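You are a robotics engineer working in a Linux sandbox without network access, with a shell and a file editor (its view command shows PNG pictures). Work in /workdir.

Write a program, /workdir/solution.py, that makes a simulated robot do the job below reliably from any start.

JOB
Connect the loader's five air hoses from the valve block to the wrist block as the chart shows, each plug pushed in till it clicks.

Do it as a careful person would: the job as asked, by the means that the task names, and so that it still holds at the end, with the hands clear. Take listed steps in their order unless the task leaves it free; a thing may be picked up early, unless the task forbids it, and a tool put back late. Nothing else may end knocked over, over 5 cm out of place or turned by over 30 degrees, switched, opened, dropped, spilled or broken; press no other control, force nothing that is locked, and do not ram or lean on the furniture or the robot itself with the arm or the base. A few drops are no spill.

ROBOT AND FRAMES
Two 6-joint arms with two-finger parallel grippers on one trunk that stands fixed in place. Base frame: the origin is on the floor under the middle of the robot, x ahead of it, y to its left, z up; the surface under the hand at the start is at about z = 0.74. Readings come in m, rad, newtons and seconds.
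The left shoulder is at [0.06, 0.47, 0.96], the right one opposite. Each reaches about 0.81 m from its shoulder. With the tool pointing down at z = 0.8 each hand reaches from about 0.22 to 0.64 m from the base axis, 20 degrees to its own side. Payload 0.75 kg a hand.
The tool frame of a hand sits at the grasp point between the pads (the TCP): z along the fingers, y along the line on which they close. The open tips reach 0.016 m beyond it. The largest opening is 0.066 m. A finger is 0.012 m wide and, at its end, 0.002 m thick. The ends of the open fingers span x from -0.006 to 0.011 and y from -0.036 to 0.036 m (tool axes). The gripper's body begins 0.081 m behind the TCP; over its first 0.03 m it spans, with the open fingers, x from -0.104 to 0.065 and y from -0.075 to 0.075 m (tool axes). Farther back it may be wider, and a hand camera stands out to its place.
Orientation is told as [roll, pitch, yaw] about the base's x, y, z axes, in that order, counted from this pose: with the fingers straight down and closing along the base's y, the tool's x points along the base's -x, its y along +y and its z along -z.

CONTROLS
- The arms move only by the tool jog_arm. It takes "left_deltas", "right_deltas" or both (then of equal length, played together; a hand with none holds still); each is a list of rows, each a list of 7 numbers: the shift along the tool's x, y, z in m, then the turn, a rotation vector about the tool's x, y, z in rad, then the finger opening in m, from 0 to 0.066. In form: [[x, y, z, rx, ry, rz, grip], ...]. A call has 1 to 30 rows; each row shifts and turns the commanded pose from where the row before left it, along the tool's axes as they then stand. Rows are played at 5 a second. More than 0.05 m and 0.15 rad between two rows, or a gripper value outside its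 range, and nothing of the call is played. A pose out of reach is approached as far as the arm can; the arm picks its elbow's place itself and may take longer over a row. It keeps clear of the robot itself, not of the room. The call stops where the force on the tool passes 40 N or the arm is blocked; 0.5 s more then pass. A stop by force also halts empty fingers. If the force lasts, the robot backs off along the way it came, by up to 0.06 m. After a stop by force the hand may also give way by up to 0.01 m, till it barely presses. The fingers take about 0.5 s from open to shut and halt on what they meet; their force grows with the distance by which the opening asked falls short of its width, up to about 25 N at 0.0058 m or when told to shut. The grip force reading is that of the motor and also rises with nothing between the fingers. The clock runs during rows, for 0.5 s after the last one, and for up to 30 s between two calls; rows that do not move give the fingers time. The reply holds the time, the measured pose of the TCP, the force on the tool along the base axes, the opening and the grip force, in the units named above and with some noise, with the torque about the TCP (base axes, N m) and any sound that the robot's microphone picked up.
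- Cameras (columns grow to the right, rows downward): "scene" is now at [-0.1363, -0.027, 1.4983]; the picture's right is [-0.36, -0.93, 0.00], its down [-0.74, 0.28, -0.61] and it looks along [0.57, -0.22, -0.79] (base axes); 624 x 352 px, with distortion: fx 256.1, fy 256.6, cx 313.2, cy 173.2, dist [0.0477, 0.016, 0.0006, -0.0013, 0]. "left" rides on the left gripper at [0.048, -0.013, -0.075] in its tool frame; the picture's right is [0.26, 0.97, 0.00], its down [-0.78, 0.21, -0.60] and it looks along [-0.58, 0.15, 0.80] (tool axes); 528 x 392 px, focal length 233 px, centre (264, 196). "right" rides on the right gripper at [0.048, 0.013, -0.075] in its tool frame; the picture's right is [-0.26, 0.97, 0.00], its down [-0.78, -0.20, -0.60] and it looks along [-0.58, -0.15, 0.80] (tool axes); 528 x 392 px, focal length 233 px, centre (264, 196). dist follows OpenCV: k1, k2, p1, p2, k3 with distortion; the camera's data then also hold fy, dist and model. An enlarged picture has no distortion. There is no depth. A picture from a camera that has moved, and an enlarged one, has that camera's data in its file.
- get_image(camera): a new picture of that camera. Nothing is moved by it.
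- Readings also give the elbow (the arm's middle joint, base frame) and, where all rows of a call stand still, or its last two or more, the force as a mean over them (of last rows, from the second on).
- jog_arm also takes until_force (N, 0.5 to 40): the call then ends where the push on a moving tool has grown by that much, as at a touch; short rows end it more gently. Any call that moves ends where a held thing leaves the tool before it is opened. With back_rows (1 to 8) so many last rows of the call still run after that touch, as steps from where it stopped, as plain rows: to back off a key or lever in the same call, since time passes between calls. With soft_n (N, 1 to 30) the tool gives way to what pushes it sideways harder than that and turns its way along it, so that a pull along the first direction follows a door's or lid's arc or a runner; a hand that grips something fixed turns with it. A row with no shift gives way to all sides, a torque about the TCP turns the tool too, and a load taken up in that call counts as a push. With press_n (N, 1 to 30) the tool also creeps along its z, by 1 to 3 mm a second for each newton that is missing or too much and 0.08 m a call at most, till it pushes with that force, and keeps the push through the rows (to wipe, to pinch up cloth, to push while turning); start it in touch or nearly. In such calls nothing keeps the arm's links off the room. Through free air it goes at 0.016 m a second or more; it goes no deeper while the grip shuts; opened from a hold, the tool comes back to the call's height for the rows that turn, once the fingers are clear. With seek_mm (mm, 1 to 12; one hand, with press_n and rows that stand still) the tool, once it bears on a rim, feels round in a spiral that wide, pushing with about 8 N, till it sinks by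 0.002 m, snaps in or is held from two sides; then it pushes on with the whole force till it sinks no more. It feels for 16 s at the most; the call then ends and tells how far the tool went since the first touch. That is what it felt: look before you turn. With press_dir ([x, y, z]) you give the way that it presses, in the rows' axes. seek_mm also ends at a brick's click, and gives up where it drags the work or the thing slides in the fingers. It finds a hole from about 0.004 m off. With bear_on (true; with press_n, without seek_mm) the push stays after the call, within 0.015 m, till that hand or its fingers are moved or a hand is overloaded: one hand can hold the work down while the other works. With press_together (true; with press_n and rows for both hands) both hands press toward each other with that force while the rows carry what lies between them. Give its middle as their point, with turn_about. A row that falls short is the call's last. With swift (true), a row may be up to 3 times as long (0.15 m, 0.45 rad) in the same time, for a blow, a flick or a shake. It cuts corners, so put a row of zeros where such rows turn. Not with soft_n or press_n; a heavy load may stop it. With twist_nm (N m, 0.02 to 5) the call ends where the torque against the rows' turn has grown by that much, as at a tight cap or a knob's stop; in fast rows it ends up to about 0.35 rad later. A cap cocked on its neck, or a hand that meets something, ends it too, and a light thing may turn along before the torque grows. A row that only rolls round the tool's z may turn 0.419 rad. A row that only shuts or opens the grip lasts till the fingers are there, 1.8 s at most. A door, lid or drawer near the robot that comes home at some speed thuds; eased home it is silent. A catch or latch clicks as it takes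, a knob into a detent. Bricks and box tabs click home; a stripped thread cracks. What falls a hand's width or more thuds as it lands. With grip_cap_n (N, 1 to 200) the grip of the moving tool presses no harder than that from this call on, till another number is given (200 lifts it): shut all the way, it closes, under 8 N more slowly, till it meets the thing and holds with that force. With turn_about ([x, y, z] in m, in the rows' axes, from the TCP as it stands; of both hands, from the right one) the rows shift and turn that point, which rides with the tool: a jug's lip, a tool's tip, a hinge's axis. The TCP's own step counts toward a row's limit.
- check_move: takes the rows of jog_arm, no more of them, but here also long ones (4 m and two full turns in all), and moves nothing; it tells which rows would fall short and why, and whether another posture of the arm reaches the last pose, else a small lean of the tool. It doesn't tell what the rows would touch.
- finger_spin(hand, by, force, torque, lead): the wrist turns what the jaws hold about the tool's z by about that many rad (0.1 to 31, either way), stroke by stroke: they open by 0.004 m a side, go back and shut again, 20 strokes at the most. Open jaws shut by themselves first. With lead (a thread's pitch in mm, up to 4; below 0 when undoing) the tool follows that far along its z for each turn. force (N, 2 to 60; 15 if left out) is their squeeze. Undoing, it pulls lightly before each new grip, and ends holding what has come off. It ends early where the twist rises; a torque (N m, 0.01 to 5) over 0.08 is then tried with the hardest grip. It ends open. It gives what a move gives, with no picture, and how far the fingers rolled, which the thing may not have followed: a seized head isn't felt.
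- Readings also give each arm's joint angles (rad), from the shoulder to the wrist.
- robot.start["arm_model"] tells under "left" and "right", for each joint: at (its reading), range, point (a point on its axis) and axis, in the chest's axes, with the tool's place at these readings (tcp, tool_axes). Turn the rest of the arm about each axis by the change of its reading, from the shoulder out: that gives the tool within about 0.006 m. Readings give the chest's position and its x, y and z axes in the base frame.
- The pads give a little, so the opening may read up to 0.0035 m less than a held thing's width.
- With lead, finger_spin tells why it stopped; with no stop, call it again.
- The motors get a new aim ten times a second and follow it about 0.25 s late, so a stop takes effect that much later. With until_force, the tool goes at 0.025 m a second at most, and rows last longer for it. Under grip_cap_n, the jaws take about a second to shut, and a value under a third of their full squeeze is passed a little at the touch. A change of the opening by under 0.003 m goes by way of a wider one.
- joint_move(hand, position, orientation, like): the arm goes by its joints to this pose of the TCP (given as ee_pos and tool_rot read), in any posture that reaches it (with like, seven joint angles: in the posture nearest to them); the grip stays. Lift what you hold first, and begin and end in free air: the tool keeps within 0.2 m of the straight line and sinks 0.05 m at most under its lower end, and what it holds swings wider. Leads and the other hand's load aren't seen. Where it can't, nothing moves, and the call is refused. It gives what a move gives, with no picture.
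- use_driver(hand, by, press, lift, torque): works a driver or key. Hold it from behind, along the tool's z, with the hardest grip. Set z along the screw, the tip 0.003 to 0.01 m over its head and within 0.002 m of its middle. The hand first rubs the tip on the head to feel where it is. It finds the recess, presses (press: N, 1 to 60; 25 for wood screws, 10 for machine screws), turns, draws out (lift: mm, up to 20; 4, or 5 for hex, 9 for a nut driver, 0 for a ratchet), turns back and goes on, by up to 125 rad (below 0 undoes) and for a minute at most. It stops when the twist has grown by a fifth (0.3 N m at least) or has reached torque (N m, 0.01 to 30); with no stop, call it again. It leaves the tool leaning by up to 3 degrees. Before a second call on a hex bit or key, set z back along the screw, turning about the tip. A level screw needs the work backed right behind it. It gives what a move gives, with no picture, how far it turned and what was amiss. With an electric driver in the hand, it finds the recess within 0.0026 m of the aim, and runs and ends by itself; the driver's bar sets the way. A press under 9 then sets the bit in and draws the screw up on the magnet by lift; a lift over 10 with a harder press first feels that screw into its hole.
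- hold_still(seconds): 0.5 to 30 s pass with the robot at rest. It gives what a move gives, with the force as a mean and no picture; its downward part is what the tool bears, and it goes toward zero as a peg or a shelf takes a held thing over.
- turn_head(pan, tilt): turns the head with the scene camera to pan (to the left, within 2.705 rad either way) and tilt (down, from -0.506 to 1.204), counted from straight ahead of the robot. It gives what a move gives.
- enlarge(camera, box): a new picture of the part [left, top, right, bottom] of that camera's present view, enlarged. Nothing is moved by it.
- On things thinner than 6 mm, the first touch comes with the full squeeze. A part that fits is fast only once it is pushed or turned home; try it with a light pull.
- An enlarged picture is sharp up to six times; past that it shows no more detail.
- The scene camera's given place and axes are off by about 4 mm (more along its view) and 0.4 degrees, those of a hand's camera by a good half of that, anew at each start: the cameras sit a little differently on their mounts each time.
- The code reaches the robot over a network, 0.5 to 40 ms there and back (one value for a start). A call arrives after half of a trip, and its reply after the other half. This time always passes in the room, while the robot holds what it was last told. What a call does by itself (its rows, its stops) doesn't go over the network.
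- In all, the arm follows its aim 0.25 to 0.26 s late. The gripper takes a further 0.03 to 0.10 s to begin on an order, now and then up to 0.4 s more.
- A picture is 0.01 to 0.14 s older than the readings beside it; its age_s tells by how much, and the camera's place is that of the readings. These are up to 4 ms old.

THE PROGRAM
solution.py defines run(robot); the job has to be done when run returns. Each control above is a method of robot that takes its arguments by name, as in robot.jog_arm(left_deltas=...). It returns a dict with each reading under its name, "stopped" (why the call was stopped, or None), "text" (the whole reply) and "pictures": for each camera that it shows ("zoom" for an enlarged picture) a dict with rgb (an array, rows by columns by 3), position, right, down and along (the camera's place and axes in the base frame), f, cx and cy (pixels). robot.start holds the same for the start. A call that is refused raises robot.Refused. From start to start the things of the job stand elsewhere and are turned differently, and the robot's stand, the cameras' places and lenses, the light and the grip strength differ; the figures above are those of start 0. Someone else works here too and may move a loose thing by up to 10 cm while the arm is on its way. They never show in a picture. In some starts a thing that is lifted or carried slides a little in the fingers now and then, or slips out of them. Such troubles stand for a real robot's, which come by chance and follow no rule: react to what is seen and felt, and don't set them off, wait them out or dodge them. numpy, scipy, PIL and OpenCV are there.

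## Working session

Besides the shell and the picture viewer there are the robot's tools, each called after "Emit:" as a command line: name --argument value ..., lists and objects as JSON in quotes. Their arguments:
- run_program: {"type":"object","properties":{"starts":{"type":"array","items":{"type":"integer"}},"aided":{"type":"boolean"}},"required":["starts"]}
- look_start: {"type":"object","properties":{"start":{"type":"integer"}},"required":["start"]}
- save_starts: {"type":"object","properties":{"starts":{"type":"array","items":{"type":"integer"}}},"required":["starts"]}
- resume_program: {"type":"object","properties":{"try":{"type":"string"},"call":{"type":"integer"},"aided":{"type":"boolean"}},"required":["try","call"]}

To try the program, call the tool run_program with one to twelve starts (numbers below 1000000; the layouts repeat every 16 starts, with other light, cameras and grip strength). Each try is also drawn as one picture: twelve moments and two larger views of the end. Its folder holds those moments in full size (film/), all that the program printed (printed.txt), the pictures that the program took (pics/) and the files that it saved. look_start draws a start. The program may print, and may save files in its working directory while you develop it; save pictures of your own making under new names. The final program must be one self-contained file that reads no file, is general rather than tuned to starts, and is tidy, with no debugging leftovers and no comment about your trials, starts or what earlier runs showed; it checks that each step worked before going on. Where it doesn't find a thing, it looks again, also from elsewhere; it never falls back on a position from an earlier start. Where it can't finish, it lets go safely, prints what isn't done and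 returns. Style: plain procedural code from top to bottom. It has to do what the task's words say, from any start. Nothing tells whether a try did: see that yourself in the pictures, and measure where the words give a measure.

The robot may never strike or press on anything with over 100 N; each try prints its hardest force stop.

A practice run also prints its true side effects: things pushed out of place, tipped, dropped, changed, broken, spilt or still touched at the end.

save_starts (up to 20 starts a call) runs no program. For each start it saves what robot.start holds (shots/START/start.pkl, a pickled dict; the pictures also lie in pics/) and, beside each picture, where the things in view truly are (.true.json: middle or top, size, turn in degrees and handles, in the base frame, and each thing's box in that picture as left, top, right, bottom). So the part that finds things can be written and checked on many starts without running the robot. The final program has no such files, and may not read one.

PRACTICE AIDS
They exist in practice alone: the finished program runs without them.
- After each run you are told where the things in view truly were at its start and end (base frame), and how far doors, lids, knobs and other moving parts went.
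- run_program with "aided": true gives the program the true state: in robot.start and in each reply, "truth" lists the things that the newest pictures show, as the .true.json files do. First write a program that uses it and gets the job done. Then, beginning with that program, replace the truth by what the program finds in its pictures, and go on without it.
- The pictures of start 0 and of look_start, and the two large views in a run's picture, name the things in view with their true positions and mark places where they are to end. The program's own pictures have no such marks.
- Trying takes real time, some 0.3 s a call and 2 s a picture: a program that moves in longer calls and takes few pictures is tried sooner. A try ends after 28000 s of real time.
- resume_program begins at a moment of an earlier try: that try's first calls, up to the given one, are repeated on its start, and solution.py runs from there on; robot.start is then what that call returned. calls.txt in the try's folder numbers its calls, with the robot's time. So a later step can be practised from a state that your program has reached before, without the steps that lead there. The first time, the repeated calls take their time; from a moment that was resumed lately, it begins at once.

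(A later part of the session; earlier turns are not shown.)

Emit:
run_program --starts '[0,5,6,7,8,9,10,11,12,13,14,15]' --aided true

```text
start 0: the program ran to its end; ended at 539 s after 490 calls; force stops 0; side effects: none; picture: runs/023_start0/film.png
truly, at the start (base frame, m): green air hose middle [0.325, -0.167, 0.744]; green hose plug middle [0.371, 0.058, 0.748], turned 50.0 degrees; green hose plug middle [0.315, -0.397, 0.748], turned 116.0 degrees; blue air hose middle [0.239, -0.004, 0.744]; blue hose plug middle [0.282, -0.231, 0.748], turned 21.0 degrees; white air hose middle [0.28, -0.101, 0.75]; white hose plug middle [0.307, 0.124, 0.748], turned 165.0 degrees; white hose plug middle [0.323, -0.323, 0.748], turned 21.0 degrees; red air hose middle [0.421, -0.021, 0.745]; red hose plug middle [0.478, 0.203, 0.748], turned 27.0 degrees; red hose plug middle [0.361, -0.243, 0.748], turned 106.0 degrees; yellow air hose middle [0.435, -0.074, 0.743]; yellow hose plug middle [0.403, 0.154, 0.748], turned 53.0 degrees; yellow hose plug middle [0.443, -0.3, 0.748], turned 36.0 degrees; new cartridge middle [0.385, -0.5, 0.77], turned 90.0 degrees
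truly, at the end (base frame, m): green air hose middle [0.417, -0.125, 0.771]; green hose plug middle [0.504, 0.036, 0.785], turned 88.0 degrees; green hose plug middle [0.504, -0.288, 0.785], turned 89.0 degrees; blue air hose middle [0.416, 0.004, 0.774]; blue hose plug middle [0.504, 0.168, 0.785], turned -91.0 degrees; blue hose plug middle [0.504, -0.156, 0.785], turned -96.0 degrees; white air hose middle [0.392, -0.103, 0.765]; white hose plug middle [0.504, -0.008, 0.785], turned 90.0 degrees; white hose plug middle [0.504, -0.2, 0.785], turned 90.0 degrees; red air hose middle [0.399, 0.008, 0.762]; red hose plug middle [0.504, 0.124, 0.785], turned 90.0 degrees; red hose plug middle [0.504, -0.112, 0.785], turned -111.0 degrees; yellow air hose middle [0.417, -0.083, 0.767]; yellow hose plug middle [0.504, 0.08, 0.785], turned -82.0 degrees; yellow hose plug middle [0.504, -0.244, 0.785], turned 90.0 degrees; clamp nut middle [0.415, -0.64, 0.87], turned -90.0 degrees
calls 490 real 1029 seated 10 failed 0 stops 0

start 5: the program ran to its end; ended at 548 s after 504 calls; force stops 0; side effects: none; picture: runs/023_start5/film.png
truly, at the start (base frame, m): green air hose middle [0.263, -0.087, 0.744]; green hose plug middle [0.226, 0.141, 0.748], turned 96.0 degrees; green hose plug middle [0.301, -0.315, 0.748], turned 98.0 degrees; blue air hose middle [0.278, 0.031, 0.744]; blue hose plug middle [0.282, 0.262, 0.748], turned 73.0 degrees; blue hose plug middle [0.27, -0.2, 0.748], turned -94.0 degrees; white air hose middle [0.394, -0.088, 0.746]; white hose plug middle [0.333, 0.135, 0.748], turned 15.0 degrees; white hose plug middle [0.431, -0.315, 0.748], turned -175.0 degrees; red air hose middle [0.367, -0.086, 0.743];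 red hose plug middle [0.39, 0.143, 0.748], turned 28.0 degrees; red hose plug middle [0.369, -0.314, 0.748], turned -178.0 degrees; yellow air hose middle [0.451, 0.034, 0.743]; yellow hose plug middle [0.453, 0.265, 0.748], turned 51.0 degrees; yellow hose plug middle [0.448, -0.197, 0.748], turned 141.0 degrees; new cartridge middle [0.385, -0.45, 0.77], turned 90.0 degrees
truly, at the end (base frame, m): green air hose middle [0.415, -0.077, 0.775]; green hose plug middle [0.504, 0.086, 0.784], turned -84.0 degrees; green hose plug middle [0.504, -0.238, 0.785], turned 95.0 degrees; blue air hose middle [0.415, 0.056, 0.774]; blue hose plug middle [0.504, 0.218, 0.785], turned 93.0 degrees; blue hose plug middle [0.504, -0.106, 0.785], turned 116.0 degrees; white air hose middle [0.39, -0.054, 0.764]; white hose plug middle [0.504, 0.042, 0.785], turned -90.0 degrees; white hose plug middle [0.504, -0.15, 0.785], turned -93.0 degrees; red air hose middle [0.395, 0.056, 0.765]; red hose plug middle [0.504, 0.174, 0.785], turned 88.0 degrees; red hose plug middle [0.504, -0.062, 0.785], turned -139.0 degrees; yellow air hose middle [0.418, -0.033, 0.766]; yellow hose plug middle [0.504, 0.13, 0.785], turned 16.0 degrees; yellow hose plug middle [0.504, -0.194, 0.785], turned 90.0 degrees; clamp nut middle [0.415, -0.59, 0.87], turned -90.0 degrees
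calls 504 real 1034 seated 10 failed 1 stops 0

start 6: the program ran to its end; ended at 593 s after 565 calls; force stops 0; side effects: none; picture: runs/023_start6/film.png
truly, at the start (base frame, m): green air hose middle [0.222, -0.058, 0.744]; green hose plug middle [0.231, 0.173, 0.748], turned 84.0 degrees; blue air hose middle [0.273, -0.01, 0.744]; blue hose plug middle [0.274, 0.22, 0.748], turned 95.0 degrees; blue hose plug middle [0.228, -0.234, 0.748], turned 0.0 degrees; white air hose middle [0.302, -0.1, 0.744]; white hose plug middle [0.309, 0.131, 0.748], turned 72.0 degrees; white hose plug middle [0.293, -0.331, 0.748], turned 126.0 degrees; red air hose middle [0.482, -0.182, 0.743]; red hose plug middle [0.478, 0.05, 0.748], turned 35.0 degrees; red hose plug middle [0.486, -0.412, 0.748], turned 128.0 degrees; yellow air hose middle [0.404, -0.002, 0.743]; yellow hose plug middle [0.406, 0.229, 0.748], turned 54.0 degrees; yellow hose plug middle [0.402, -0.233, 0.748], turned 140.0 degrees; new cartridge middle [0.385, -0.5, 0.77], turned 90.0 degrees; hose chart middle [0.72, -0.001, 0.873], turned -85.0 degrees
truly, at the end (base frame, m): green air hose middle [0.416, -0.123, 0.775]; green hose plug middle [0.504, 0.036, 0.785], turned -89.0 degrees; green hose plug middle [0.504, -0.288, 0.785], turned -90.0 degrees; blue air hose middle [0.416, 0.007, 0.776]; blue hose plug middle [0.504, 0.168, 0.785], turned 89.0 degrees; blue hose plug middle [0.504, -0.156, 0.785], turned -91.0 degrees; white air hose middle [0.398, -0.09, 0.763]; white hose plug middle [0.504, -0.008, 0.785], turned -87.0 degrees; white hose plug middle [0.504, -0.2, 0.785], turned 91.0 degrees; red air hose middle [0.406, -0.019, 0.764]; red hose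 plug middle [0.504, 0.124, 0.785], turned 91.0 degrees; red hose plug middle [0.504, -0.112, 0.785], turned 90.0 degrees; yellow air hose middle [0.421, -0.075, 0.763]; yellow hose plug middle [0.504, 0.08, 0.785], turned 78.0 degrees; yellow hose plug middle [0.504, -0.244, 0.785], turned 94.0 degrees; clamp nut middle [0.415, -0.64, 0.87], turned -90.0 degrees
calls 565 real 1175 seated 10 failed 2 stops 0

start 7: the program ran to its end; ended at 671 s after 628 calls; force stops 0; side effects: none; picture: runs/023_start7/film.png
truly, at the start (base frame, m): green air hose middle [0.23, -0.129, 0.744]; green hose plug middle [0.248, -0.36, 0.748], turned 111.0 degrees; blue air hose middle [0.282, -0.105, 0.744]; blue hose plug middle [0.274, 0.126, 0.748], turned 94.0 degrees; blue hose plug middle [0.289, -0.336, 0.748], turned 97.0 degrees; white air hose middle [0.32, -0.176, 0.744]; white hose plug middle [0.316, 0.055, 0.748], turned 69.0 degrees; white hose plug middle [0.323, -0.407, 0.748], turned 107.0 degrees; red air hose middle [0.47, -0.195, 0.743]; red hose plug middle [0.478, 0.036, 0.748], turned 32.0 degrees; red hose plug middle [0.462, -0.426, 0.748], turned 125.0 degrees; yellow air hose middle [0.421, -0.131, 0.743]; yellow hose plug middle [0.421, 0.1, 0.748], turned 55.0 degrees; yellow hose plug middle [0.42, -0.362, 0.748], turned 140.0 degrees; new cartridge middle [0.385, -0.6, 0.77], turned 90.0 degrees; hose chart middle [0.73, -0.089, 0.873], turned -93.0 degrees
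truly, at the end (base frame, m): green air hose middle [0.415, -0.227, 0.782]; green hose plug middle [0.504, -0.064, 0.785], turned -88.0 degrees; green hose plug middle [0.504, -0.388, 0.785], turned -92.0 degrees; blue air hose middle [0.423, -0.094, 0.773]; blue hose plug middle [0.504, 0.068, 0.785], turned -82.0 degrees; blue hose plug middle [0.504, -0.256, 0.785], turned 93.0 degrees; white air hose middle [0.389, -0.214, 0.764]; white hose plug middle [0.502, -0.108, 0.784], turned -87.0 degrees; white hose plug middle [0.503, -0.3, 0.785], turned 98.0 degrees; red air hose middle [0.397, -0.095, 0.761]; red hose plug middle [0.504, 0.024, 0.785], turned 91.0 degrees; red hose plug middle [0.504, -0.212, 0.785], turned 95.0 degrees; yellow air hose middle [0.418, -0.18, 0.767]; yellow hose plug middle [0.504, -0.02, 0.785], turned -90.0 degrees; yellow hose plug middle [0.504, -0.344, 0.785], turned 90.0 degrees; new cartridge middle [0.385, -0.6, 0.77], turned 90.0 degrees
calls 628 real 1243 seated 10 failed 12 stops 0

start 8: the program ran to its end; ended at 551 s after 529 calls; force stops 0; side effects: none; picture: runs/023_start8/film.png
truly, at the start (base frame, m): green air hose middle [0.217, -0.212, 0.744]; green hose plug middle [0.22, 0.016, 0.748], turned 1.0 degrees; green hose plug middle [0.228, -0.44, 0.748], turned -11.0 degrees; blue air hose middle [0.24, -0.126, 0.745]; blue hose plug middle [0.283, 0.101, 0.748], turned 33.0 degrees; white air hose middle [0.325, -0.188, 0.744]; white hose plug middle [0.322, 0.043, 0.748], turned 69.0 degrees; white hose plug middle [0.328, -0.419, 0.748], turned 107.0 degrees; red air hose middle [0.375, -0.162, 0.743]; red hose plug middle [0.374, 0.069, 0.748], turned 34.0 degrees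; red hose plug middle [0.375, -0.393, 0.748], turned 127.0 degrees; yellow air hose middle [0.457, -0.116, 0.743]; yellow hose plug middle [0.478, 0.114, 0.748], turned 50.0 degrees; yellow hose plug middle [0.436, -0.346, 0.748], turned 135.0 degrees; new cartridge middle [0.385, -0.6, 0.77], turned 90.0 degrees; hose chart middle [0.755, -0.126, 0.873], turned -91.0 degrees
truly, at the end (base frame, m): green air hose middle [0.415, -0.228, 0.774]; green hose plug middle [0.504, -0.064, 0.785], turned -90.0 degrees; green hose plug middle [0.504, -0.388, 0.785], turned -91.0 degrees; blue air hose middle [0.416, -0.094, 0.772]; blue hose plug middle [0.504, 0.068, 0.785], turned -40.0 degrees; blue hose plug middle [0.504, -0.256, 0.785], turned 89.0 degrees; white air hose middle [0.391, -0.205, 0.762]; white hose plug middle [0.504, -0.108, 0.785], turned -84.0 degrees; white hose plug middle [0.504, -0.3, 0.785], turned 91.0 degrees; red air hose middle [0.397, -0.096, 0.76]; red hose plug middle [0.504, 0.024, 0.785], turned -83.0 degrees; red hose plug middle [0.504, -0.212, 0.785], turned 92.0 degrees; yellow air hose middle [0.419, -0.182, 0.766]; yellow hose plug middle [0.504, -0.02, 0.785], turned 88.0 degrees; yellow hose plug middle [0.504, -0.344, 0.785], turned 90.0 degrees; new cartridge middle [0.385, -0.6, 0.77], turned 90.0 degrees
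calls 529 real 1105 seated 10 failed 1 stops 0

start 9: the program ran to its end; ended at 610 s after 575 calls; force stops 0; side effects: none; picture: runs/023_start9/film.png
truly, at the start (base frame, m): green air hose middle [0.302, -0.151, 0.744]; green hose plug middle [0.264, 0.077, 0.748], turned 78.0 degrees; green hose plug middle [0.339, -0.379, 0.748], turned 116.0 degrees; blue air hose middle [0.255, -0.02, 0.744]; blue hose plug middle [0.245, 0.211, 0.748], turned 95.0 degrees; blue hose plug middle [0.265, -0.25, 0.748], turned 97.0 degrees; white air hose middle [0.437, -0.126, 0.744]; white hose plug middle [0.449, 0.105, 0.748], turned 66.0 degrees; white hose plug middle [0.425, -0.356, 0.748], turned 103.0 degrees; red air hose middle [0.363, -0.024, 0.743]; red hose plug middle [0.36, 0.207, 0.748], turned 35.0 degrees; red hose plug middle [0.366, -0.255, 0.748], turned 128.0 degrees; yellow air hose middle [0.47, -0.063, 0.743]; yellow hose plug middle [0.479, 0.168, 0.748], turned 53.0 degrees; yellow hose plug middle [0.46, -0.294, 0.748], turned 138.0 degrees; new cartridge middle [0.385, -0.5, 0.77], turned 90.0 degrees
truly, at the end (base frame, m): green air hose middle [0.415, -0.127, 0.775]; green hose plug middle [0.504, 0.036, 0.785], turned -89.0 degrees; green hose plug middle [0.504, -0.288, 0.785], turned 99.0 degrees; blue air hose middle [0.415, 0.005, 0.774]; blue hose plug middle [0.504, 0.168, 0.784], turned -86.0 degrees; blue hose plug middle [0.504, -0.156, 0.785], turned -74.0 degrees; white air hose middle [0.391, -0.106, 0.761]; white hose plug middle [0.504, -0.008, 0.785], turned -76.0 degrees; white hose plug middle [0.504, -0.2, 0.785], turned 92.0 degrees; red air hose middle [0.396, 0.006, 0.763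]; red hose plug middle [0.504, 0.124, 0.785], turned -90.0 degrees; red hose plug middle [0.504, -0.112, 0.785], turned -90.0 degrees; yellow air hose middle [0.42, -0.083, 0.762]; yellow hose plug middle [0.504, 0.08, 0.785], turned 27.0 degrees; yellow hose plug middle [0.504, -0.244, 0.785], turned 90.0 degrees; clamp nut middle [0.415, -0.64, 0.87], turned -90.0 degrees
calls 575 real 1087 seated 10 failed 4 stops 2

start 10: the program ran to its end; ended at 550 s after 503 calls; force stops 0; side effects: none; picture: runs/023_start10/film.png
truly, at the start (base frame, m): green air hose middle [0.297, -0.149, 0.743]; green hose plug middle [0.23, 0.072, 0.748], turned 57.0 degrees; green hose plug middle [0.356, -0.371, 0.748], turned 43.0 degrees; blue air hose middle [0.255, -0.079, 0.745]; blue hose plug middle [0.275, 0.151, 0.748], turned 6.0 degrees; blue hose plug middle [0.242, -0.309, 0.748], turned 171.0 degrees; white air hose middle [0.316, -0.078, 0.745]; white hose plug middle [0.325, 0.153, 0.748], turned 35.0 degrees; white hose plug middle [0.291, -0.307, 0.748], turned -124.0 degrees; red air hose middle [0.448, -0.168, 0.743]; red hose plug middle [0.478, 0.061, 0.748], turned 27.0 degrees; red hose plug middle [0.418, -0.397, 0.748], turned 119.0 degrees; yellow air hose middle [0.412, -0.077, 0.743]; yellow hose plug middle [0.461, 0.149, 0.748], turned 39.0 degrees; yellow hose plug middle [0.362, -0.302, 0.748], turned 129.0 degrees
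truly, at the end (base frame, m): green air hose middle [0.417, -0.122, 0.769]; green hose plug middle [0.504, 0.036, 0.785], turned -90.0 degrees; green hose plug middle [0.504, -0.288, 0.785], turned 93.0 degrees; blue air hose middle [0.415, 0.007, 0.77]; blue hose plug middle [0.504, 0.168, 0.785], turned -87.0 degrees; blue hose plug middle [0.504, -0.156, 0.785], turned -90.0 degrees; white air hose middle [0.407, -0.086, 0.77]; white hose plug middle [0.504, -0.007, 0.785], turned -94.0 degrees; white hose plug middle [0.504, -0.2, 0.784], turned -90.0 degrees; red air hose middle [0.397, 0.004, 0.76]; red hose plug middle [0.504, 0.124, 0.785], turned 89.0 degrees; red hose plug middle [0.504, -0.112, 0.785], turned -129.0 degrees; yellow air hose middle [0.419, -0.084, 0.764]; yellow hose plug middle [0.504, 0.08, 0.785], turned 89.0 degrees; yellow hose plug middle [0.504, -0.244, 0.785], turned 95.0 degrees; clamp nut middle [0.415, -0.64, 0.87], turned -90.0 degrees
calls 503 real 1132 seated 10 failed 2 stops 3

start 11: the program ran to its end; ended at 603 s after 558 calls; force stops 0; side effects: none; picture: runs/023_start11/film.png
truly, at the start (base frame, m): green air hose middle [0.243, -0.035, 0.744]; green hose plug middle [0.24, 0.196, 0.748], turned 69.0 degrees; green hose plug middle [0.245, -0.266, 0.748], turned 107.0 degrees; blue air hose middle [0.281, -0.125, 0.744]; blue hose plug middle [0.273, 0.106, 0.748], turned 94.0 degrees; blue hose plug middle [0.288, -0.356, 0.748], turned 97.0 degrees; white air hose middle [0.327, -0.043, 0.744]; white hose plug middle [0.331, 0.188, 0.748], turned 68.0 degrees; white hose plug middle [0.324, -0.274, 0.748], turned 105.0 degrees; red air hose middle [0.368, -0.067, 0.743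]; red hose plug middle [0.37, 0.164, 0.748], turned 34.0 degrees; red hose plug middle [0.367, -0.298, 0.748], turned 126.0 degrees; yellow air hose middle [0.432, -0.123, 0.743]; yellow hose plug middle [0.453, 0.107, 0.748], turned 50.0 degrees; yellow hose plug middle [0.41, -0.353, 0.748], turned 135.0 degrees; new cartridge middle [0.385, -0.5, 0.77], turned 90.0 degrees
truly, at the end (base frame, m): green air hose middle [0.416, -0.126, 0.774]; green hose plug middle [0.504, 0.036, 0.785], turned -88.0 degrees; green hose plug middle [0.504, -0.288, 0.785], turned -93.0 degrees; blue air hose middle [0.416, 0.006, 0.772]; blue hose plug middle [0.504, 0.168, 0.785], turned -86.0 degrees; blue hose plug middle [0.504, -0.156, 0.785], turned 124.0 degrees; white air hose middle [0.391, -0.104, 0.761]; white hose plug middle [0.504, -0.008, 0.785], turned -74.0 degrees; white hose plug middle [0.504, -0.2, 0.785], turned 101.0 degrees; red air hose middle [0.397, 0.006, 0.761]; red hose plug middle [0.504, 0.124, 0.785], turned 84.0 degrees; red hose plug middle [0.504, -0.112, 0.785], turned 108.0 degrees; yellow air hose middle [0.418, -0.082, 0.765]; yellow hose plug middle [0.504, 0.08, 0.785], turned 84.0 degrees; yellow hose plug middle [0.504, -0.244, 0.785], turned 92.0 degrees; clamp nut middle [0.415, -0.64, 0.87], turned -90.0 degrees
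calls 558 real 1125 seated 10 failed 3 stops 2

start 12: the program ran to its end; ended at 1674 s after 1548 calls; force stops 2, the hardest at 40 N; side effects: none; picture: runs/023_start12/film.png
truly, at the start (base frame, m): green air hose middle [0.387, -0.136, 0.746]; green hose plug middle [0.459, 0.082, 0.748], turned -114.0 degrees; green hose plug middle [0.333, -0.36, 0.748], turned 151.0 degrees; blue air hose middle [0.244, -0.013, 0.744]; blue hose plug middle [0.221, 0.217, 0.748], turned 98.0 degrees; blue hose plug middle [0.266, -0.243, 0.748], turned 100.0 degrees; white air hose middle [0.321, -0.01, 0.744]; white hose plug middle [0.318, 0.221, 0.748], turned 88.0 degrees; white hose plug middle [0.323, -0.241, 0.748], turned 99.0 degrees; red air hose middle [0.352, 0.053, 0.744]; red hose plug middle [0.36, 0.283, 0.748], turned 63.0 degrees; red hose plug middle [0.309, -0.173, 0.748], turned -106.0 degrees; yellow air hose middle [0.423, -0.055, 0.744]; yellow hose plug middle [0.448, 0.173, 0.748], turned 167.0 degrees; yellow hose plug middle [0.396, -0.283, 0.748], turned 147.0 degrees; new cartridge middle [0.385, -0.45, 0.77], turned 90.0 degrees
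truly, at the end (base frame, m): green air hose middle [0.402, -0.342, 0.761]; green hose plug middle [0.359, -0.26, 0.748], turned -4.0 degrees; green hose plug middle [0.502, -0.238, 0.785], turned 95.0 degrees; blue air hose middle [0.416, 0.054, 0.774]; blue hose plug middle [0.504, 0.218, 0.785], turned -89.0 degrees; blue hose plug middle [0.504, -0.106, 0.785], turned 70.0 degrees; white air hose middle [0.402, -0.09, 0.766]; white hose plug middle [0.502, 0.042, 0.785], turned -90.0 degrees; white hose plug middle [0.504, -0.15, 0.785], turned 85.0 degrees; red air hose middle [0.396, 0.056, 0.761]; red hose plug middle [0.504, 0.174, 0.785], turned 14.0 degrees; red hose plug middle [0.504, -0.062, 0.785], turned 51.0 degrees; yellow air hose middle [0.421, -0.041, 0.762]; yellow hose plug middle [0.502, 0.13, 0.785], turned 90.0 degrees; yellow hose plug middle [0.504, -0.193, 0.785], turned 93.0 degrees; clamp nut middle [0.415, -0.59, 0.87], turned -90.0 degrees
Not done: the green hose is not plugged into the valve block.
calls 1548 real 2774 seated 9 failed 29 stops 2

start 13: the program ran to its end; ended at 906 s after 928 calls; force stops 0; side effects: none; picture: runs/023_start13/film.png
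truly, at the start (base frame, m): green hose plug middle [0.208, -0.261, 0.748], turned 108.0 degrees; blue air hose middle [0.261, -0.047, 0.744]; blue hose plug middle [0.252, 0.184, 0.748], turned 94.0 degrees; blue hose plug middle [0.269, -0.278, 0.748], turned 97.0 degrees; white air hose middle [0.317, -0.103, 0.744]; white hose plug middle [0.305, 0.128, 0.748], turned 72.0 degrees; white hose plug middle [0.329, -0.334, 0.748], turned 109.0 degrees; red air hose middle [0.436, -0.156, 0.743]; red hose plug middle [0.451, 0.075, 0.748], turned 30.0 degrees; red hose plug middle [0.42, -0.386, 0.748], turned 123.0 degrees; yellow air hose middle [0.349, -0.036, 0.743]; yellow hose plug middle [0.309, 0.192, 0.748], turned 65.0 degrees; yellow hose plug middle [0.389, -0.263, 0.748], turned 150.0 degrees; new cartridge middle [0.385, -0.5, 0.77], turned 90.0 degrees
truly, at the end (base frame, m): green air hose middle [0.415, -0.125, 0.774]; green hose plug middle [0.504, 0.036, 0.785], turned -90.0 degrees; green hose plug middle [0.504, -0.288, 0.784], turned -90.0 degrees; blue air hose middle [0.416, 0.006, 0.774]; blue hose plug middle [0.504, 0.168, 0.785], turned -86.0 degrees; blue hose plug middle [0.504, -0.156, 0.785], turned 89.0 degrees; white air hose middle [0.391, -0.102, 0.761]; white hose plug middle [0.504, -0.008, 0.785], turned -90.0 degrees; white hose plug middle [0.504, -0.2, 0.785], turned -91.0 degrees; red air hose middle [0.403, -0.035, 0.753]; red hose plug middle [0.504, 0.124, 0.785], turned 91.0 degrees; red hose plug middle [0.416, -0.257, 0.748], turned 165.0 degrees; yellow air hose middle [0.415, -0.08, 0.773]; yellow hose plug middle [0.504, 0.08, 0.785], turned -86.0 degrees; yellow hose plug middle [0.504, -0.244, 0.785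], turned 92.0 degrees; clamp nut middle [0.415, -0.64, 0.87], turned -90.0 degrees
Not done: the red hose is not plugged into the wrist block.
calls 928 real 1506 seated 9 failed 35 stops 1

start 14: the program ran to its end; ended at 527 s after 487 calls; force stops 0; side effects: none; picture: runs/023_start14/film.png
truly, at the start (base frame, m): green air hose middle [0.244, -0.059, 0.744]; green hose plug middle [0.252, 0.172, 0.748], turned 67.0 degrees; green hose plug middle [0.237, -0.29, 0.748], turned 104.0 degrees; blue air hose middle [0.286, -0.084, 0.744]; blue hose plug middle [0.288, 0.147, 0.748], turned 92.0 degrees; blue hose plug middle [0.285, -0.315, 0.748], turned 94.0 degrees; white air hose middle [0.33, -0.06, 0.744]; white hose plug middle [0.33, 0.171, 0.748], turned 62.0 degrees; white hose plug middle [0.33, -0.291, 0.748], turned 110.0 degrees; red air hose middle [0.445, -0.16, 0.743]; red hose plug middle [0.457, 0.071, 0.748], turned 39.0 degrees; red hose plug middle [0.437, -0.391, 0.748], turned 94.0 degrees; yellow air hose middle [0.471, -0.057, 0.744]; yellow hose plug middle [0.469, 0.174, 0.748], turned 99.0 degrees; yellow hose plug middle [0.467, -0.288, 0.748], turned 100.0 degrees
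truly, at the end (base frame, m): green air hose middle [0.414, -0.125, 0.775]; green hose plug middle [0.504, 0.036, 0.784], turned -86.0 degrees; green hose plug middle [0.504, -0.288, 0.785], turned -90.0 degrees; blue air hose middle [0.416, 0.006, 0.773]; blue hose plug middle [0.504, 0.168, 0.785], turned -83.0 degrees; blue hose plug middle [0.504, -0.156, 0.785], turned 122.0 degrees; white air hose middle [0.39, -0.103, 0.763]; white hose plug middle [0.504, -0.008, 0.785], turned -90.0 degrees; white hose plug middle [0.504, -0.2, 0.785], turned -91.0 degrees; red air hose middle [0.397, 0.006, 0.761]; red hose plug middle [0.504, 0.124, 0.785], turned -78.0 degrees; red hose plug middle [0.504, -0.112, 0.785], turned -117.0 degrees; yellow air hose middle [0.418, -0.082, 0.766]; yellow hose plug middle [0.504, 0.08, 0.785], turned 89.0 degrees; yellow hose plug middle [0.504, -0.244, 0.785], turned 92.0 degrees; clamp nut middle [0.415, -0.64, 0.87], turned -90.0 degrees
calls 487 real 964 seated 10 failed 0 stops 0

start 15: the program ran to its end; ended at 799 s after 740 calls; force stops 0; side effects: none; picture: runs/023_start15/film.png
truly, at the start (base frame, m): green air hose middle [0.223, -0.065, 0.744]; green hose plug middle [0.231, 0.166, 0.748], turned 67.0 degrees; blue air hose middle [0.275, -0.092, 0.744]; blue hose plug middle [0.275, 0.139, 0.748], turned 92.0 degrees; blue hose plug middle [0.274, -0.323, 0.748], turned 95.0 degrees; white air hose middle [0.323, -0.048, 0.744]; white hose plug middle [0.313, 0.182, 0.748], turned 71.0 degrees; white hose plug middle [0.333, -0.279, 0.748], turned 109.0 degrees; red air hose middle [0.462, -0.121, 0.743]; red hose plug middle [0.469, 0.11, 0.748], turned 33.0 degrees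; red hose plug middle [0.455, -0.351, 0.748], turned 125.0 degrees; yellow air hose middle [0.415, -0.097, 0.743]; yellow hose plug middle [0.411, 0.134, 0.748], turned 56.0 degrees; yellow hose plug middle [0.419, -0.328, 0.748], turned 141.0 degrees; new cartridge middle [0.385, -0.5, 0.77], turned 90.0 degrees; hose chart middle [0.74, -0.064, 0.873], turned -86.0 degrees
truly, at the end (base frame, m): green air hose middle [0.413, -0.126, 0.778]; green hose plug middle [0.504, 0.035, 0.785], turned -88.0 degrees; green hose plug middle [0.504, -0.288, 0.785], turned -91.0 degrees; blue air hose middle [0.42, -0.004, 0.775]; blue hose plug middle [0.504, 0.167, 0.785], turned -87.0 degrees; blue hose plug middle [0.504, -0.156, 0.785], turned 86.0 degrees; white air hose middle [0.394, -0.09, 0.763]; white hose plug middle [0.503, -0.008, 0.785], turned -89.0 degrees; white hose plug middle [0.504, -0.2, 0.785], turned -91.0 degrees; red air hose middle [0.398, 0.013, 0.76]; red hose plug middle [0.504, 0.124, 0.785], turned 88.0 degrees; red hose plug middle [0.504, -0.112, 0.785], turned 155.0 degrees; yellow air hose middle [0.419, -0.078, 0.767]; yellow hose plug middle [0.504, 0.08, 0.785], turned -107.0 degrees; yellow hose plug middle [0.504, -0.244, 0.785], turned 91.0 degrees; clamp nut middle [0.415, -0.64, 0.87], turned -90.0 degrees
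calls 740 real 1561 seated 10 failed 12 stops 0
```

```bash
cd /workdir; cat > tmp/o.sh <<'E'
#!/bin/bash
# overview of runs
for r in "$@"; do echo "=== $r"; grep -E "after|STOP|pull|again|pinch|HEARD [^s]|Trace|Error" /workdir/runs/$r/notes.txt | sed -e "s/== after //; s/[(',)]//g; s/ seated [0-9.]*/ ok/; s/the commanded.*//" | cut -c1-110 | tr '\n' ';' | fold -w 2000; echo; done
E
chmod +x tmp/o.sh; tmp/o.sh 023_start{5,6,7,8,9,10,11,12,13,15}
```

```text
=== 023_start5
[59] yellow 1 ok;[104] yellow 0 ok;[149] white 1 ok;[195] white 0 ok;[240] red 0 ok;[285] red 1 ok;[320] green 1 FAILED 349.0;[366] blue 0 ok;[412] blue 1 ok;[456] green 1 ok;[500] green 0 ok;
=== 023_start6
[53] red 1 FAILED 62.4;[99] red 0 ok;[143] yellow 0 ok;[186] yellow 1 ok;[230] white 1 ok;[275] red 1 ok;[319] white 0 ok;[363] blue 0 ok;[407] blue 1 ok;[468] green 0 ok;[516] green 1 FAILED 543.9;[561] green 1 ok;
=== 023_start7
[57] red 0 ok;[102] red 1 ok;[147] yellow 1 ok;[155] yellow 0 FAILED 172.5;[202] white 1 ok;[210] yellow 0 FAILED 231.1;[254] white 0 ok;[262] yellow 0 FAILED 287.2;[307] blue 1 ok;[315] yellow 0 FAILED 343.3;[371] green 1 ok;[379] yellow 0 FAILED 401.2;[422] green 0 ok;[430] yellow 0 FAILED 457.1;[438] yellow 0 FAILED 466.5;[446] yellow 0 FAILED 476.2;[492] blue 0 ok;[500] yellow 0 FAILED 536.1;[508] yellow 0 FAILED 545.7;[516] yellow 0 FAILED 554.9;[532] pull yellow 0 right array[ 0.355 -0.178  0.748] np.float644.50294947014537 array[-0.04 -0.07  0.  ];[544] pinched 0.0041 32.7;[546] pulled 0.0041 [ 7.8  8.2 -1.9];[580] yellow 0 FAILED 617.0;[624] yellow 0 ok;
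=== 023_start8
[61] yellow 0 ok;[108] yellow 1 ok;[155] red 1 ok;[200] red 0 ok;[247] white 1 ok;[280] white 0 FAILED 301.2;[337] green 1 ok;[382] white 0 ok;[432] green 0 ok;[479] blue 1 ok;[525] blue 0 ok;
=== 023_start9
[36] HEARD thud;[38] STOP left None [left hand out of reach approached as far as the arm can: row 5 row 5: the arm is stretche;[38] white 0 FAILED 42.7;[82] white 1 ok;[100] yellow 0 FAILED 110.2;[146] white 0 ok;[181] yellow 0 FAILED 198.7;[202] HEARD thud;[202] STOP right stopped in row 12 right hand: the held thing left the tool; ;[204] yellow 1 FAILED 225.9;[247] red 1 ok;[291] yellow 1 ok;[337] yellow 0 ok;[381] red 0 ok;[426] green 1 ok;[472] blue 1 ok;[524] blue 0 ok;[571] green 0 ok;
=== 023_start10
[56] red 0 ok;[100] red 1 ok;[108] yellow 0 FAILED 118.5;[153] green 1 ok;[161] yellow 0 FAILED 174.5;[205] yellow 1 ok;[255] yellow 0 ok;[276] STOP left None [left hand out of reach approached as far as the arm can: row 2 row 2: joint 2 5 at its e;[278] STOP left None [left hand out of reach approached as far as the arm can: row 1 row 1: joint 2 at its end;[279] STOP left None [left hand out of reach approached as far as the arm can: row 3 row 3: joint 2 5 at its e;[315] green 0 ok;[362] white 0 ok;[408] white 1 ok;[453] blue 0 ok;[499] blue 1 ok;
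=== 023_start11
[48] yellow 0 FAILED 53.7;[92] yellow 1 ok;[115] yellow 0 FAILED 126.0;[160] red 1 ok;[206] yellow 0 ok;[253] red 0 ok;[298] white 0 ok;[344] white 1 ok;[389] blue 1 ok;[440] blue 0 ok;[489] green 1 ok;[509] STOP left stopped in row 2 left hand: the held thing left the tool; ;[511] green 0 FAILED 548.3;[512] STOP left None [left hand out of reach approached as far as the arm can: row 2 row 2: joint 2 at its end;[554] green 0 ok;
=== 023_start12
[58] yellow 0 ok;[101] yellow 1 ok;[112] green 0 FAILED 123.1;[158] red 0 ok;[169] green 0 FAILED 183.6;[213] green 1 ok;[221] green 0 FAILED 240.6;[265] white 1 ok;[273] green 0 FAILED 298.1;[317] red 1 ok;[352] green 0 FAILED 384.2;[398] white 0 ok;[442] blue 1 ok;[492] blue 0 ok;[500] pull green 0 right array[ 0.373 -0.064  0.748] np.float641.0471975511965976 array[ 0.01 -0.1   0.  ];[511] pinched 0.0032 33.2;[513] pulled 0.0032 [ 4.4  6.8 -2.9];[529] pull green 0 right array[ 0.359 -0.166  0.748] np.float644.293509959906051 array[-0.07 -0.16  0.  ];[541] pinched 0.0026 33.6;[557] pull green 0 right array[ 0.379 -0.132  0.748] np.float640.7330382858376184 array[-0.07 -0.16  0.  ];[569] pinched 0.0036 33.3;[571] STOP right stopped in row 17 right hand: the force on the tool passed its limit at 40 N the readings are;[571] pulled 0.0033 [1.1 2.7 0.2];[587] pull green 0 right array[ 0.343 -0.188  0.748] np.float640.8377580409572782 array[-0.07 -0.02  0.  ];[599] pinched 0.0034 32.9;[601] pulled 0.0035 [ 7.7  5.8 -3.8];[605] HEARD thud;[605] STOP right stopped in row 4 right hand: the force on the tool passed its limit at 40 N the readings are ;[612] green 0 FAILED 660.6;[620] green 0 FAILED 668.8;[628] green 0 FAILED 676.8;[639] again white 1 0.5929 [-0.525 -0.51   0.022];[674] pull green 0 right array[ 0.345 -0.19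   0.748] np.float644.293509959906051 array[-0.08 -0.08  0.  ];[686] pinched 0.0037 33.2;[688] pulled 0.0037 [ 3.6  4.1 -4. ];[726] green 0 FAILED 788.8;[759] green 0 FAILED 826.1;[793] green 0 FAILED 863.3;[801] pull green 0 right array[ 0.323 -0.324  0.748] np.float645.131268000863329 array[0.1  0.04 0.  ];[813] pinched 0.0029 33.0;[849] green 0 FAILED 919.8;[882] green 0 FAILED 955.5;[916] green 0 FAILED 991.4;[924] pull green 0 right array[ 0.357 -0.288  0.748] np.float645.026548245743669 array[0.07 0.05 0.  ];[935] pinched 0.0031 33.0;[937] pulled 0.0031 [-5.8 -3.1  1.2];[972] green 0 FAILED 1050.4;[1007] green 0 FAILED 1085.9;[1041] green 0 FAILED 112
0.7;[1049] pull green 0 right array[ 0.339 -0.336  0.748] np.float644.1887902047863905 array[-0.1   0.05  0.  ];[1061] pinched 0.0035 33.1;[1063] pulled 0.0034 [ 3.6  2.1 -4. ];[1099] green 0 FAILED 1185.8;[1134] green 0 FAILED 1225.0;[1168] green 0 FAILED 1263.0;[1176] pull green 0 right array[ 0.307 -0.32   0.748] np.float644.71238898038469 array[0.11 0.01 0.  ];[1188] pinched 0.0029 32.9;[1225] green 0 FAILED 1323.7;[1259] green 0 FAILED 1360.1;[1293] green 0 FAILED 1397.2;[1301] pull green 0 right array[ 0.287 -0.26   0.748] np.float644.9218284906240095 array[ 0.07 -0.03  0.  ];[1313] pinched 0.0035 32.8;[1315] pulled 0.0031 [-4.1 -2.   1.9];[1351] green 0 FAILED 1459.0;[1386] green 0 FAILED 1497.0;[1421] green 0 FAILED 1534.7;[1429] pull green 0 right array[ 0.301 -0.312  0.748] np.float644.81710873550435 array[0.1  0.03 0.  ];[1440] pinched 0.0029 32.8;[1477] green 0 FAILED 1594.4;[1511] green 0 FAILED 1631.2;[1546] green 0 FAILED 1669.1;
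=== 023_start13
[59] red 0 ok;[105] yellow 0 ok;[113] red 1 FAILED 125.5;[158] white 0 ok;[166] red 1 FAILED 184.4;[212] white 1 ok;[220] red 1 FAILED 241.8;[270] blue 1 ok;[278] red 1 FAILED 304.3;[324] blue 0 ok;[332] red 1 FAILED 362.2;[340] yellow 1 FAILED 370.6;[348] red 1 FAILED 379.2;[359] yellow 1 FAILED 389.8;[367] red 1 FAILED 398.3;[375] yellow 1 FAILED 406.7;[444] green 0 ok;[452] red 1 FAILED 468.7;[463] yellow 1 FAILED 479.7;[471] red 1 FAILED 488.3;[482] yellow 1 FAILED 499.3;[490] red 1 FAILED 507.9;[498] yellow 1 FAILED 516.5;[550] STOP right stopped in row 1 right hand: the held thing left the tool; ;[552] green 1 FAILED 546.2;[582] pull green 1 right array[ 0.259 -0.133  0.748] np.float641.1519173063162575 array[0.05 0.1  0.  ];[594] pinched 0.0042 33.0;[596] pulled 0.0042 [-3.3 -7.2  2. ];[662] green 1 ok;[670] red 1 FAILED 638.0;[681] yellow 1 FAILED 648.5;[689] red 1 FAILED 656.9;[697] yellow 1 FAILED 665.8;[705] red 1 FAILED 674.1;[713] yellow 1 FAILED 682.7;[721] pull red 1 right array[ 0.373 -0.081  0.748] np.float641.7802358370342162 array[-0.06  0.15  0.  ];[732] red 1 FAILED 703.2;[740] red 1 FAILED 712.2;[748] red 1 FAILED 720.8;[756] pull yellow 1 right array[ 0.371 -0.221  0.748] np.float645.235987755982988 array[-0.07  0.01  0.  ];[770] pinched 0.0035 32.2;[772] pulled 0.0035 [ 4.2  3.6 -4.3];[821] yellow 1 ok;[829] red 1 FAILED 801.3;[837] red 1 FAILED 809.5;[845] red 1 FAILED 818.4;[853] pull red 1 right array[ 0.375 -0.089  0.748] np.float641.7802358370342162 array[-0.06  0.15  0.  ];[864] red 1 FAILED 838.8;[872] red 1 FAILED 847.0;[880] red 1 FAILED 855.2;[888] pull red 1 right array[ 0.375 -0.089  0.748] np.float641.7802358370342162 array[-0.06  0.15  0.  ];[899] red 1 FAILED 874.1;[907] red 1 FAILED 882.6;[915] red 1 FAILED 890.9;[923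] pull red 1 right array[ 0.375 -0.089  0.748] np.float641.7802358370342162 array[-0.06  0.15  0.  ];
=== 023_start15
[57] red 0 ok;[65] yellow 0 FAILED 73.8;[111] white 0 ok;[119] yellow 0 FAILED 136.6;[162] white 1 ok;[170] yellow 0 FAILED 190.7;[214] blue 1 ok;[222] yellow 0 FAILED 247.5;[273] green 0 ok;[281] yellow 0 FAILED 304.8;[325] yellow 1 ok;[333] yellow 0 FAILED 359.8;[341] yellow 0 FAILED 368.9;[349] yellow 0 FAILED 378.2;[395] blue 0 ok;[443] green 1 FAILED 469.9;[487] green 1 ok;[501] pull red 1 left array[ 0.361 -0.065  0.748] np.float645.131268000863329 array[0.03 0.12 0.  ];[514] pinched 0.0029 32.7;[530] pull red 1 right array[ 0.357 -0.067  0.748] np.float641.8849555921538759 array[0.04 0.11 0.  ];[541] pinched 0.0032 33.0;[543] pulled 0.0032 [ -8.4 -15.3   1.6];[553] red 1 FAILED 596.7;[561] red 1 FAILED 605.1;[569] red 1 FAILED 613.5;[583] pull yellow 0 right array[ 0.387 -0.181  0.748] np.float642.199114857512855 array[-0.03 -0.13  0.  ];[600] pull red 1 left array[ 0.337 -0.009  0.748] np.float645.235987755982988 array[-0.07  0.16  0.  ];[611] pinched 0.0037 33.1;[613] pulled 0.0037 [ 2.3 -5.9 -3.8];[660] yellow 0 ok;[674] pull red 1 right array[0.285 0.061 0.748] np.float642.303834612632515 array[ 0.03 -0.06  0.  ];[685] pinched 0.0034 32.9;[687] pulled 0.0034 [ 3.7 10.3 -2.4];[736] red 1 ok;
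```

```bash
cd /workdir; cat > tmp/push.py <<'E'
import re,glob,sys
for f in sys.argv[1:]:
    print(f); cur=[]; ent=None
    for l in open(f'/workdir/runs/{f}/notes.txt'):
        if ' insert ' in l or ' again ' in l: ins=re.sub(r"[(',)]|insert ",'',l.strip())
        m=re.search(r'\]\s+glide 0.006 \[(.*?)\] \[(.*?)\]',l)
        if m: ent=[float(x) for x in m.group(1).split()],[float(x) for x in m.group(2).split()]
        m=re.search(r'\]\s+push (\d+) \[(.*?)\] \[(.*?)\] (\S+) (\S+)',l)
        if m: cur.append((int(m.group(1)),[float(x) for x in m.group(2).split()],[float(x) for x in m.group(3).split()],m.group(5)))
        if ('eased' in l or 'STOP' in l) and cur:
            print(ins[:17].ljust(17),'in %.1f %.1f %.1f|'%tuple(ent[0]),' '.join('%.1f%s'%(c[1][0],'*' if c[3]=='snap' else '') for c in cur),'|%.1f %.1f'%tuple(cur[-1][1][1:]),[round(x) for x in cur[-1][2]],'STOP' if 'STOP' in l else '')
            cur=[]
E
python3 tmp/push.py 023_start{7,12,0}
```

```text
023_start7
[32] red 0 roll 1 in 4.4 1.1 -1.1| 6.6 7.7 8.9 9.7 13.8* 14.3 |1.1 -1.5 [-29, -16, 5] 
[78] red 1 roll - in 4.0 0.4 -0.7| 6.9 7.6 8.0 11.3* 12.7 |0.6 -0.6 [-20, -6, 2] 
[122] yellow 1 ro in 4.1 0.3 -0.6| 6.7 8.2 9.3 10.5 13.8* 14.1 |0.5 -0.8 [-24, -4, 2] 
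[175] white 1 rol in 4.5 -0.1 -1.7| 5.0 5.4 6.1 6.6 6.9 9.9 13.6* 18.4 |0.3 0.9 [-25, -4, 2] 
[230] white 0 rol in 4.0 0.6 -0.4| 6.5 7.7 8.4 12.4* 13.0 |0.8 -0.8 [-24, -11, 5] 
[282] blue 1 roll in 4.1 0.3 -1.3| 5.9 7.4 8.6 10.8 12.8* 14.1 |0.4 -1.4 [-23, -6, 3] 
[344] green 1 rol in 5.1 -0.4 -1.4| 5.3 6.2 6.5 7.1 7.3 7.5 12.1* 13.1 |1.0 0.4 [-28, -2, 3] 
[399] green 0 rol in 3.2 0.6 -0.1| 5.7 6.9 10.1* 11.5 |0.7 -0.3 [-23, -12, 5] 
[467] blue 0 roll in 4.2 0.0 -0.5| 6.5 7.8 8.9 9.4 12.9* 13.5 |-0.2 -0.6 [-25, 13, 3] 
[600] yellow 0 ro in 3.5 0.7 -0.5| 6.7 8.3 10.9 13.6* 13.7 |0.9 -1.0 [-29, -18, 6] 
023_start12
[33] yellow 0 rol in 4.8 -0.2 0.3| 7.7 9.3 9.8 10.1 13.8* 14.6 |-0.1 -0.2 [-24, 10, 3] 
[77] yellow 1 rol in 3.7 -0.0 -0.4| 6.9 8.3 9.1 13.2* 13.3 |0.3 -0.6 [-24, -7, 7] 
[133] red 0 roll  in 4.3 0.4 -0.2| 7.1 7.8 8.3 10.1 12.6* 12.9 |0.0 -0.6 [-24, 8, 4] 
[189] green 1 rol in 4.4 0.5 0.1| 6.9 8.1 9.0 11.8* 13.2 |0.5 -0.6 [-21, -4, 6] 
[241] white 1 rol in 3.2 0.6 -0.2| 5.5 6.6 9.4 11.6* 11.6 |0.8 -0.5 [-22, -6, 6] 
[293] red 1 roll  in 3.9 0.0 -0.3| 6.6 8.0 8.6 12.7* 13.0 |0.6 -0.9 [-25, -12, 5] 
[372] white 0 rol in 4.1 -0.1 -0.9| 6.1 7.5 8.3 8.4 10.7 12.4* 12.6 |-0.3 -1.2 [-27, 13, 2] 
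[418] blue 1 roll in 4.6 0.6 0.1| 7.0 8.3 8.8 12.5* 12.7 |0.9 -0.4 [-24, -10, 4] 
[468] blue 0 roll in 4.2 0.4 -0.7| 6.7 8.1 9.7 12.5* 12.8 |0.9 -1.0 [-24, 9, 7] 
[639] again white in 4.2 0.4 -0.7| 7.5 7.6 8.2 8.5 9.3 10.6 10.6 10.8 11.4 12.8 14.2 18.3 |0.5 2.6 [-28, -6, -1] 
023_start0
[32] green 0 roll in 4.5 -0.0 -0.4| 5.7 8.7 10.5 14.2* 15.2 |0.6 -0.9 [-26, 15, 4] 
[76] yellow 1 rol in 4.3 0.4 -0.4| 6.9 8.1 8.7 10.6 14.4* 14.7 |1.0 -0.0 [-27, -7, 5] 
[122] yellow 0 ro in 5.3 -0.2 -0.2| 7.6 8.3 9.2 12.0 14.1* 14.5 |0.7 -0.7 [-26, 13, 5] 
[167] red 0 roll  in 5.3 0.4 -1.0| 7.3 9.0 10.0 10.3 14.4* 14.8 |0.6 -0.7 [-24, 11, 4] 
[211] red 1 roll  in 4.2 0.7 -0.6| 6.1 7.0 7.5 8.6 11.5* 13.3 |1.0 -0.3 [-23, -8, 4] 
[257] white 0 rol in 4.2 0.1 0.1| 5.2 8.1 9.5 11.2 14.1* 14.2 |0.3 -1.5 [-26, 16, 3] 
[303] white 1 rol in 4.4 1.1 -2.0| 4.6 4.9 5.3 5.9 |1.7 -3.1 [-16, -4, 2] 
[303] white 1 rol in 3.1 1.2 -1.6| 5.4 6.4 7.0 7.4 11.3* 12.2 |1.5 -0.3 [-22, -4, 4] 
[367] green 1 rol in 4.2 0.7 -1.1| 6.7 7.7 8.2 8.3 11.7* 13.2 |0.8 -0.3 [-18, -2, 3] 
[412] blue 1 roll in 3.7 0.4 -2.0| 5.8 7.2 7.5 8.1 8.8 12.8* 15.5 |0.7 -0.2 [-27, -8, 3] 
[462] blue 0 roll in 4.4 0.4 -0.2| 7.5 9.7 10.4 13.6* 15.1 |0.7 -0.3 [-20, 8, 5] 
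```

```bash
cd /workdir; for s in 0 5 6 7 8 9 10 11 12 13 14 15; do echo "== $s: $(grep -E '\] well' runs/023_start$s/notes.txt | awk '{printf "%s %.0f/%.0f; ", $1,$3,$4}' | sed -E 's/\[[0-9]+\] //g' | cut -c1-330)"; done
```

```text
== 0: 11/16; 9/14; 10/15; 13/18; 14/17; 14/18; 10/13; 10/13; 10/13; 12/17; 12/16; 12/17; 10/16; 11/16; 12/17; 10/13; 10/14; 10/14; 10/14; 14/18; 13/17; 14/18; 14/18; 10/16; 11/16; 12/16; 11/16; 12/17; 12/17; 9/17; 10/18; 10/18; 
== 5: 10/14; 10/14; 11/14; 8/12; 8/13; 8/13; 8/11; 9/12; 9/12; 11/14; 10/13; 11/13; 10/14; 9/14; 10/14; 8/13; 9/13; 9/13; 2/10; 9/13; 9/12; 10/14; 7/12; 8/12; 8/13; 8/12; 8/12; 8/12; 13/17; 12/16; 13/17; 
== 6: 13/19; 14/22; 8/11; 9/12; 9/12; 12/14; 11/14; 10/13; 12/17; 14/19; 14/19; 12/18; 13/18; 12/16; 11/16; 12/17; 12/17; 9/13; 9/13; 9/13; 10/13; 9/13; 9/12; 12/19; 12/19; 12/19; 9/12; 9/13; 10/14; 5/19; 1/14; 11/18; 11/17; 11/17; 
== 7: 8/17; 10/20; 10/20; 10/14; 13/15; 13/15; 12/16; 12/16; 13/17; 11/15; 11/15; 10/14; 9/15; 8/15; 8/15; 12/16; 12/16; 12/15; 11/19; 12/18; 12/16; 6/13; 4/13; 4/12; 9/11; 8/10; 8/10; -2/10; 4/12; 3/12; 2/12; 
== 8: 9/16; 11/17; 11/17; 9/12; 12/15; 13/15; 11/15; 12/16; 12/16; 10/15; 10/15; 10/14; 11/15; 10/14; 10/14; -0/13; 10/13; 12/15; 11/14; 7/12; 6/12; 5/10; 11/16; 8/15; 9/17; 6/12; 5/10; 6/11; 11/16; 10/15; 10/14; 
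== 9: 9/15; 12/15; 9/14; 9/14; 10/15; 12/16; 12/16; 16/24; 9/13; 10/13; 7/11; 8/11; 8/12; 7/13; 7/13; 10/14; 10/15; 10/15; 10/14; 10/14; 11/15; 7/12; 8/13; 8/12; 8/11; 5/14; 6/15; 8/13; 9/14; 9/13; 10/17; 11/19; 11/19; 
== 10: 7/11; 8/12; 8/11; 9/15; 9/15; 9/15; 11/16; 9/15; 10/15; 11/15; 9/15; 8/14; 7/12; 8/13; 8/13; 14/19; 13/17; 14/19; 12/17; 14/19; 7/10; 7/11; 7/11; 12/17; 9/15; 9/15; 9/13; 9/13; 10/13; 10/16; 8/15; 9/16; 
== 11: 10/22; 10/14; 11/14; 10/14; 14/17; 11/14; 12/14; 12/14; 13/17; 13/17; 14/17; 9/17; 8/16; 9/16; 11/16; 12/17; 11/16; 9/13; 10/13; 9/13; 10/14; 11/14; 11/15; 9/16; 8/15; 8/15; 10/14; 11/16; 11/15; 7/13; 6/12; 7/13; 
== 12: 9/13; 10/14; 10/14; 13/18; 11/16; 11/16; 9/13; 9/13; 9/13; 11/18; 11/17; 11/17; 12/17; 11/16; 9/15; 12/17; 10/16; 10/16; 10/14; 10/14; 10/14; 12/17; 10/16; 10/17; 12/18; 12/18; 13/19; -4/18; -4/15; -2/17; -4/15; -2/17; -2/15; -3/17; -2/18; -3/16; -4/16; -2/16; -2/17; -5/15; -2/18; -4/16; -4/16; -4/14; -2/17; -4/15; -2/15; -2/16;
== 13: 7/13; 7/13; 7/13; 6/12; 8/13; 8/13; 7/13; 7/13; 7/14; 11/14; 11/14; 11/13; 12/14; 12/14; 11/13; 6/11; 5/11; 7/12; 6/15; 8/17; 7/17; 13/19; 10/14; 11/14; 10/13; 10/15; 12/14; 12/14; 
== 14: 11/17; 11/17; 11/17; 10/13; 10/13; 11/13; 7/8; 11/12; 11/11; 10/15; 9/15; 10/16; 9/15; 10/16; 10/16; 9/12; 8/11; 8/11; 10/16; 10/17; 10/16; 11/14; 9/12; 9/12; 4/15; 4/15; 4/15; 12/15; 9/12; 9/13; 
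== 15: 6/15; 6/14; 6/15; 10/16; 11/17; 11/16; 10/16; 10/17; 9/16; 11/17; 10/16; 10/17; 11/19; 11/19; 12/20; 11/17; 10/16; 10/16; 9/15; 10/15; 10/15; 14/25; 11/17; 10/17; 9/17; 11/16; 11/15; 10/15; 8/15; 9/16; 10/17; 
```

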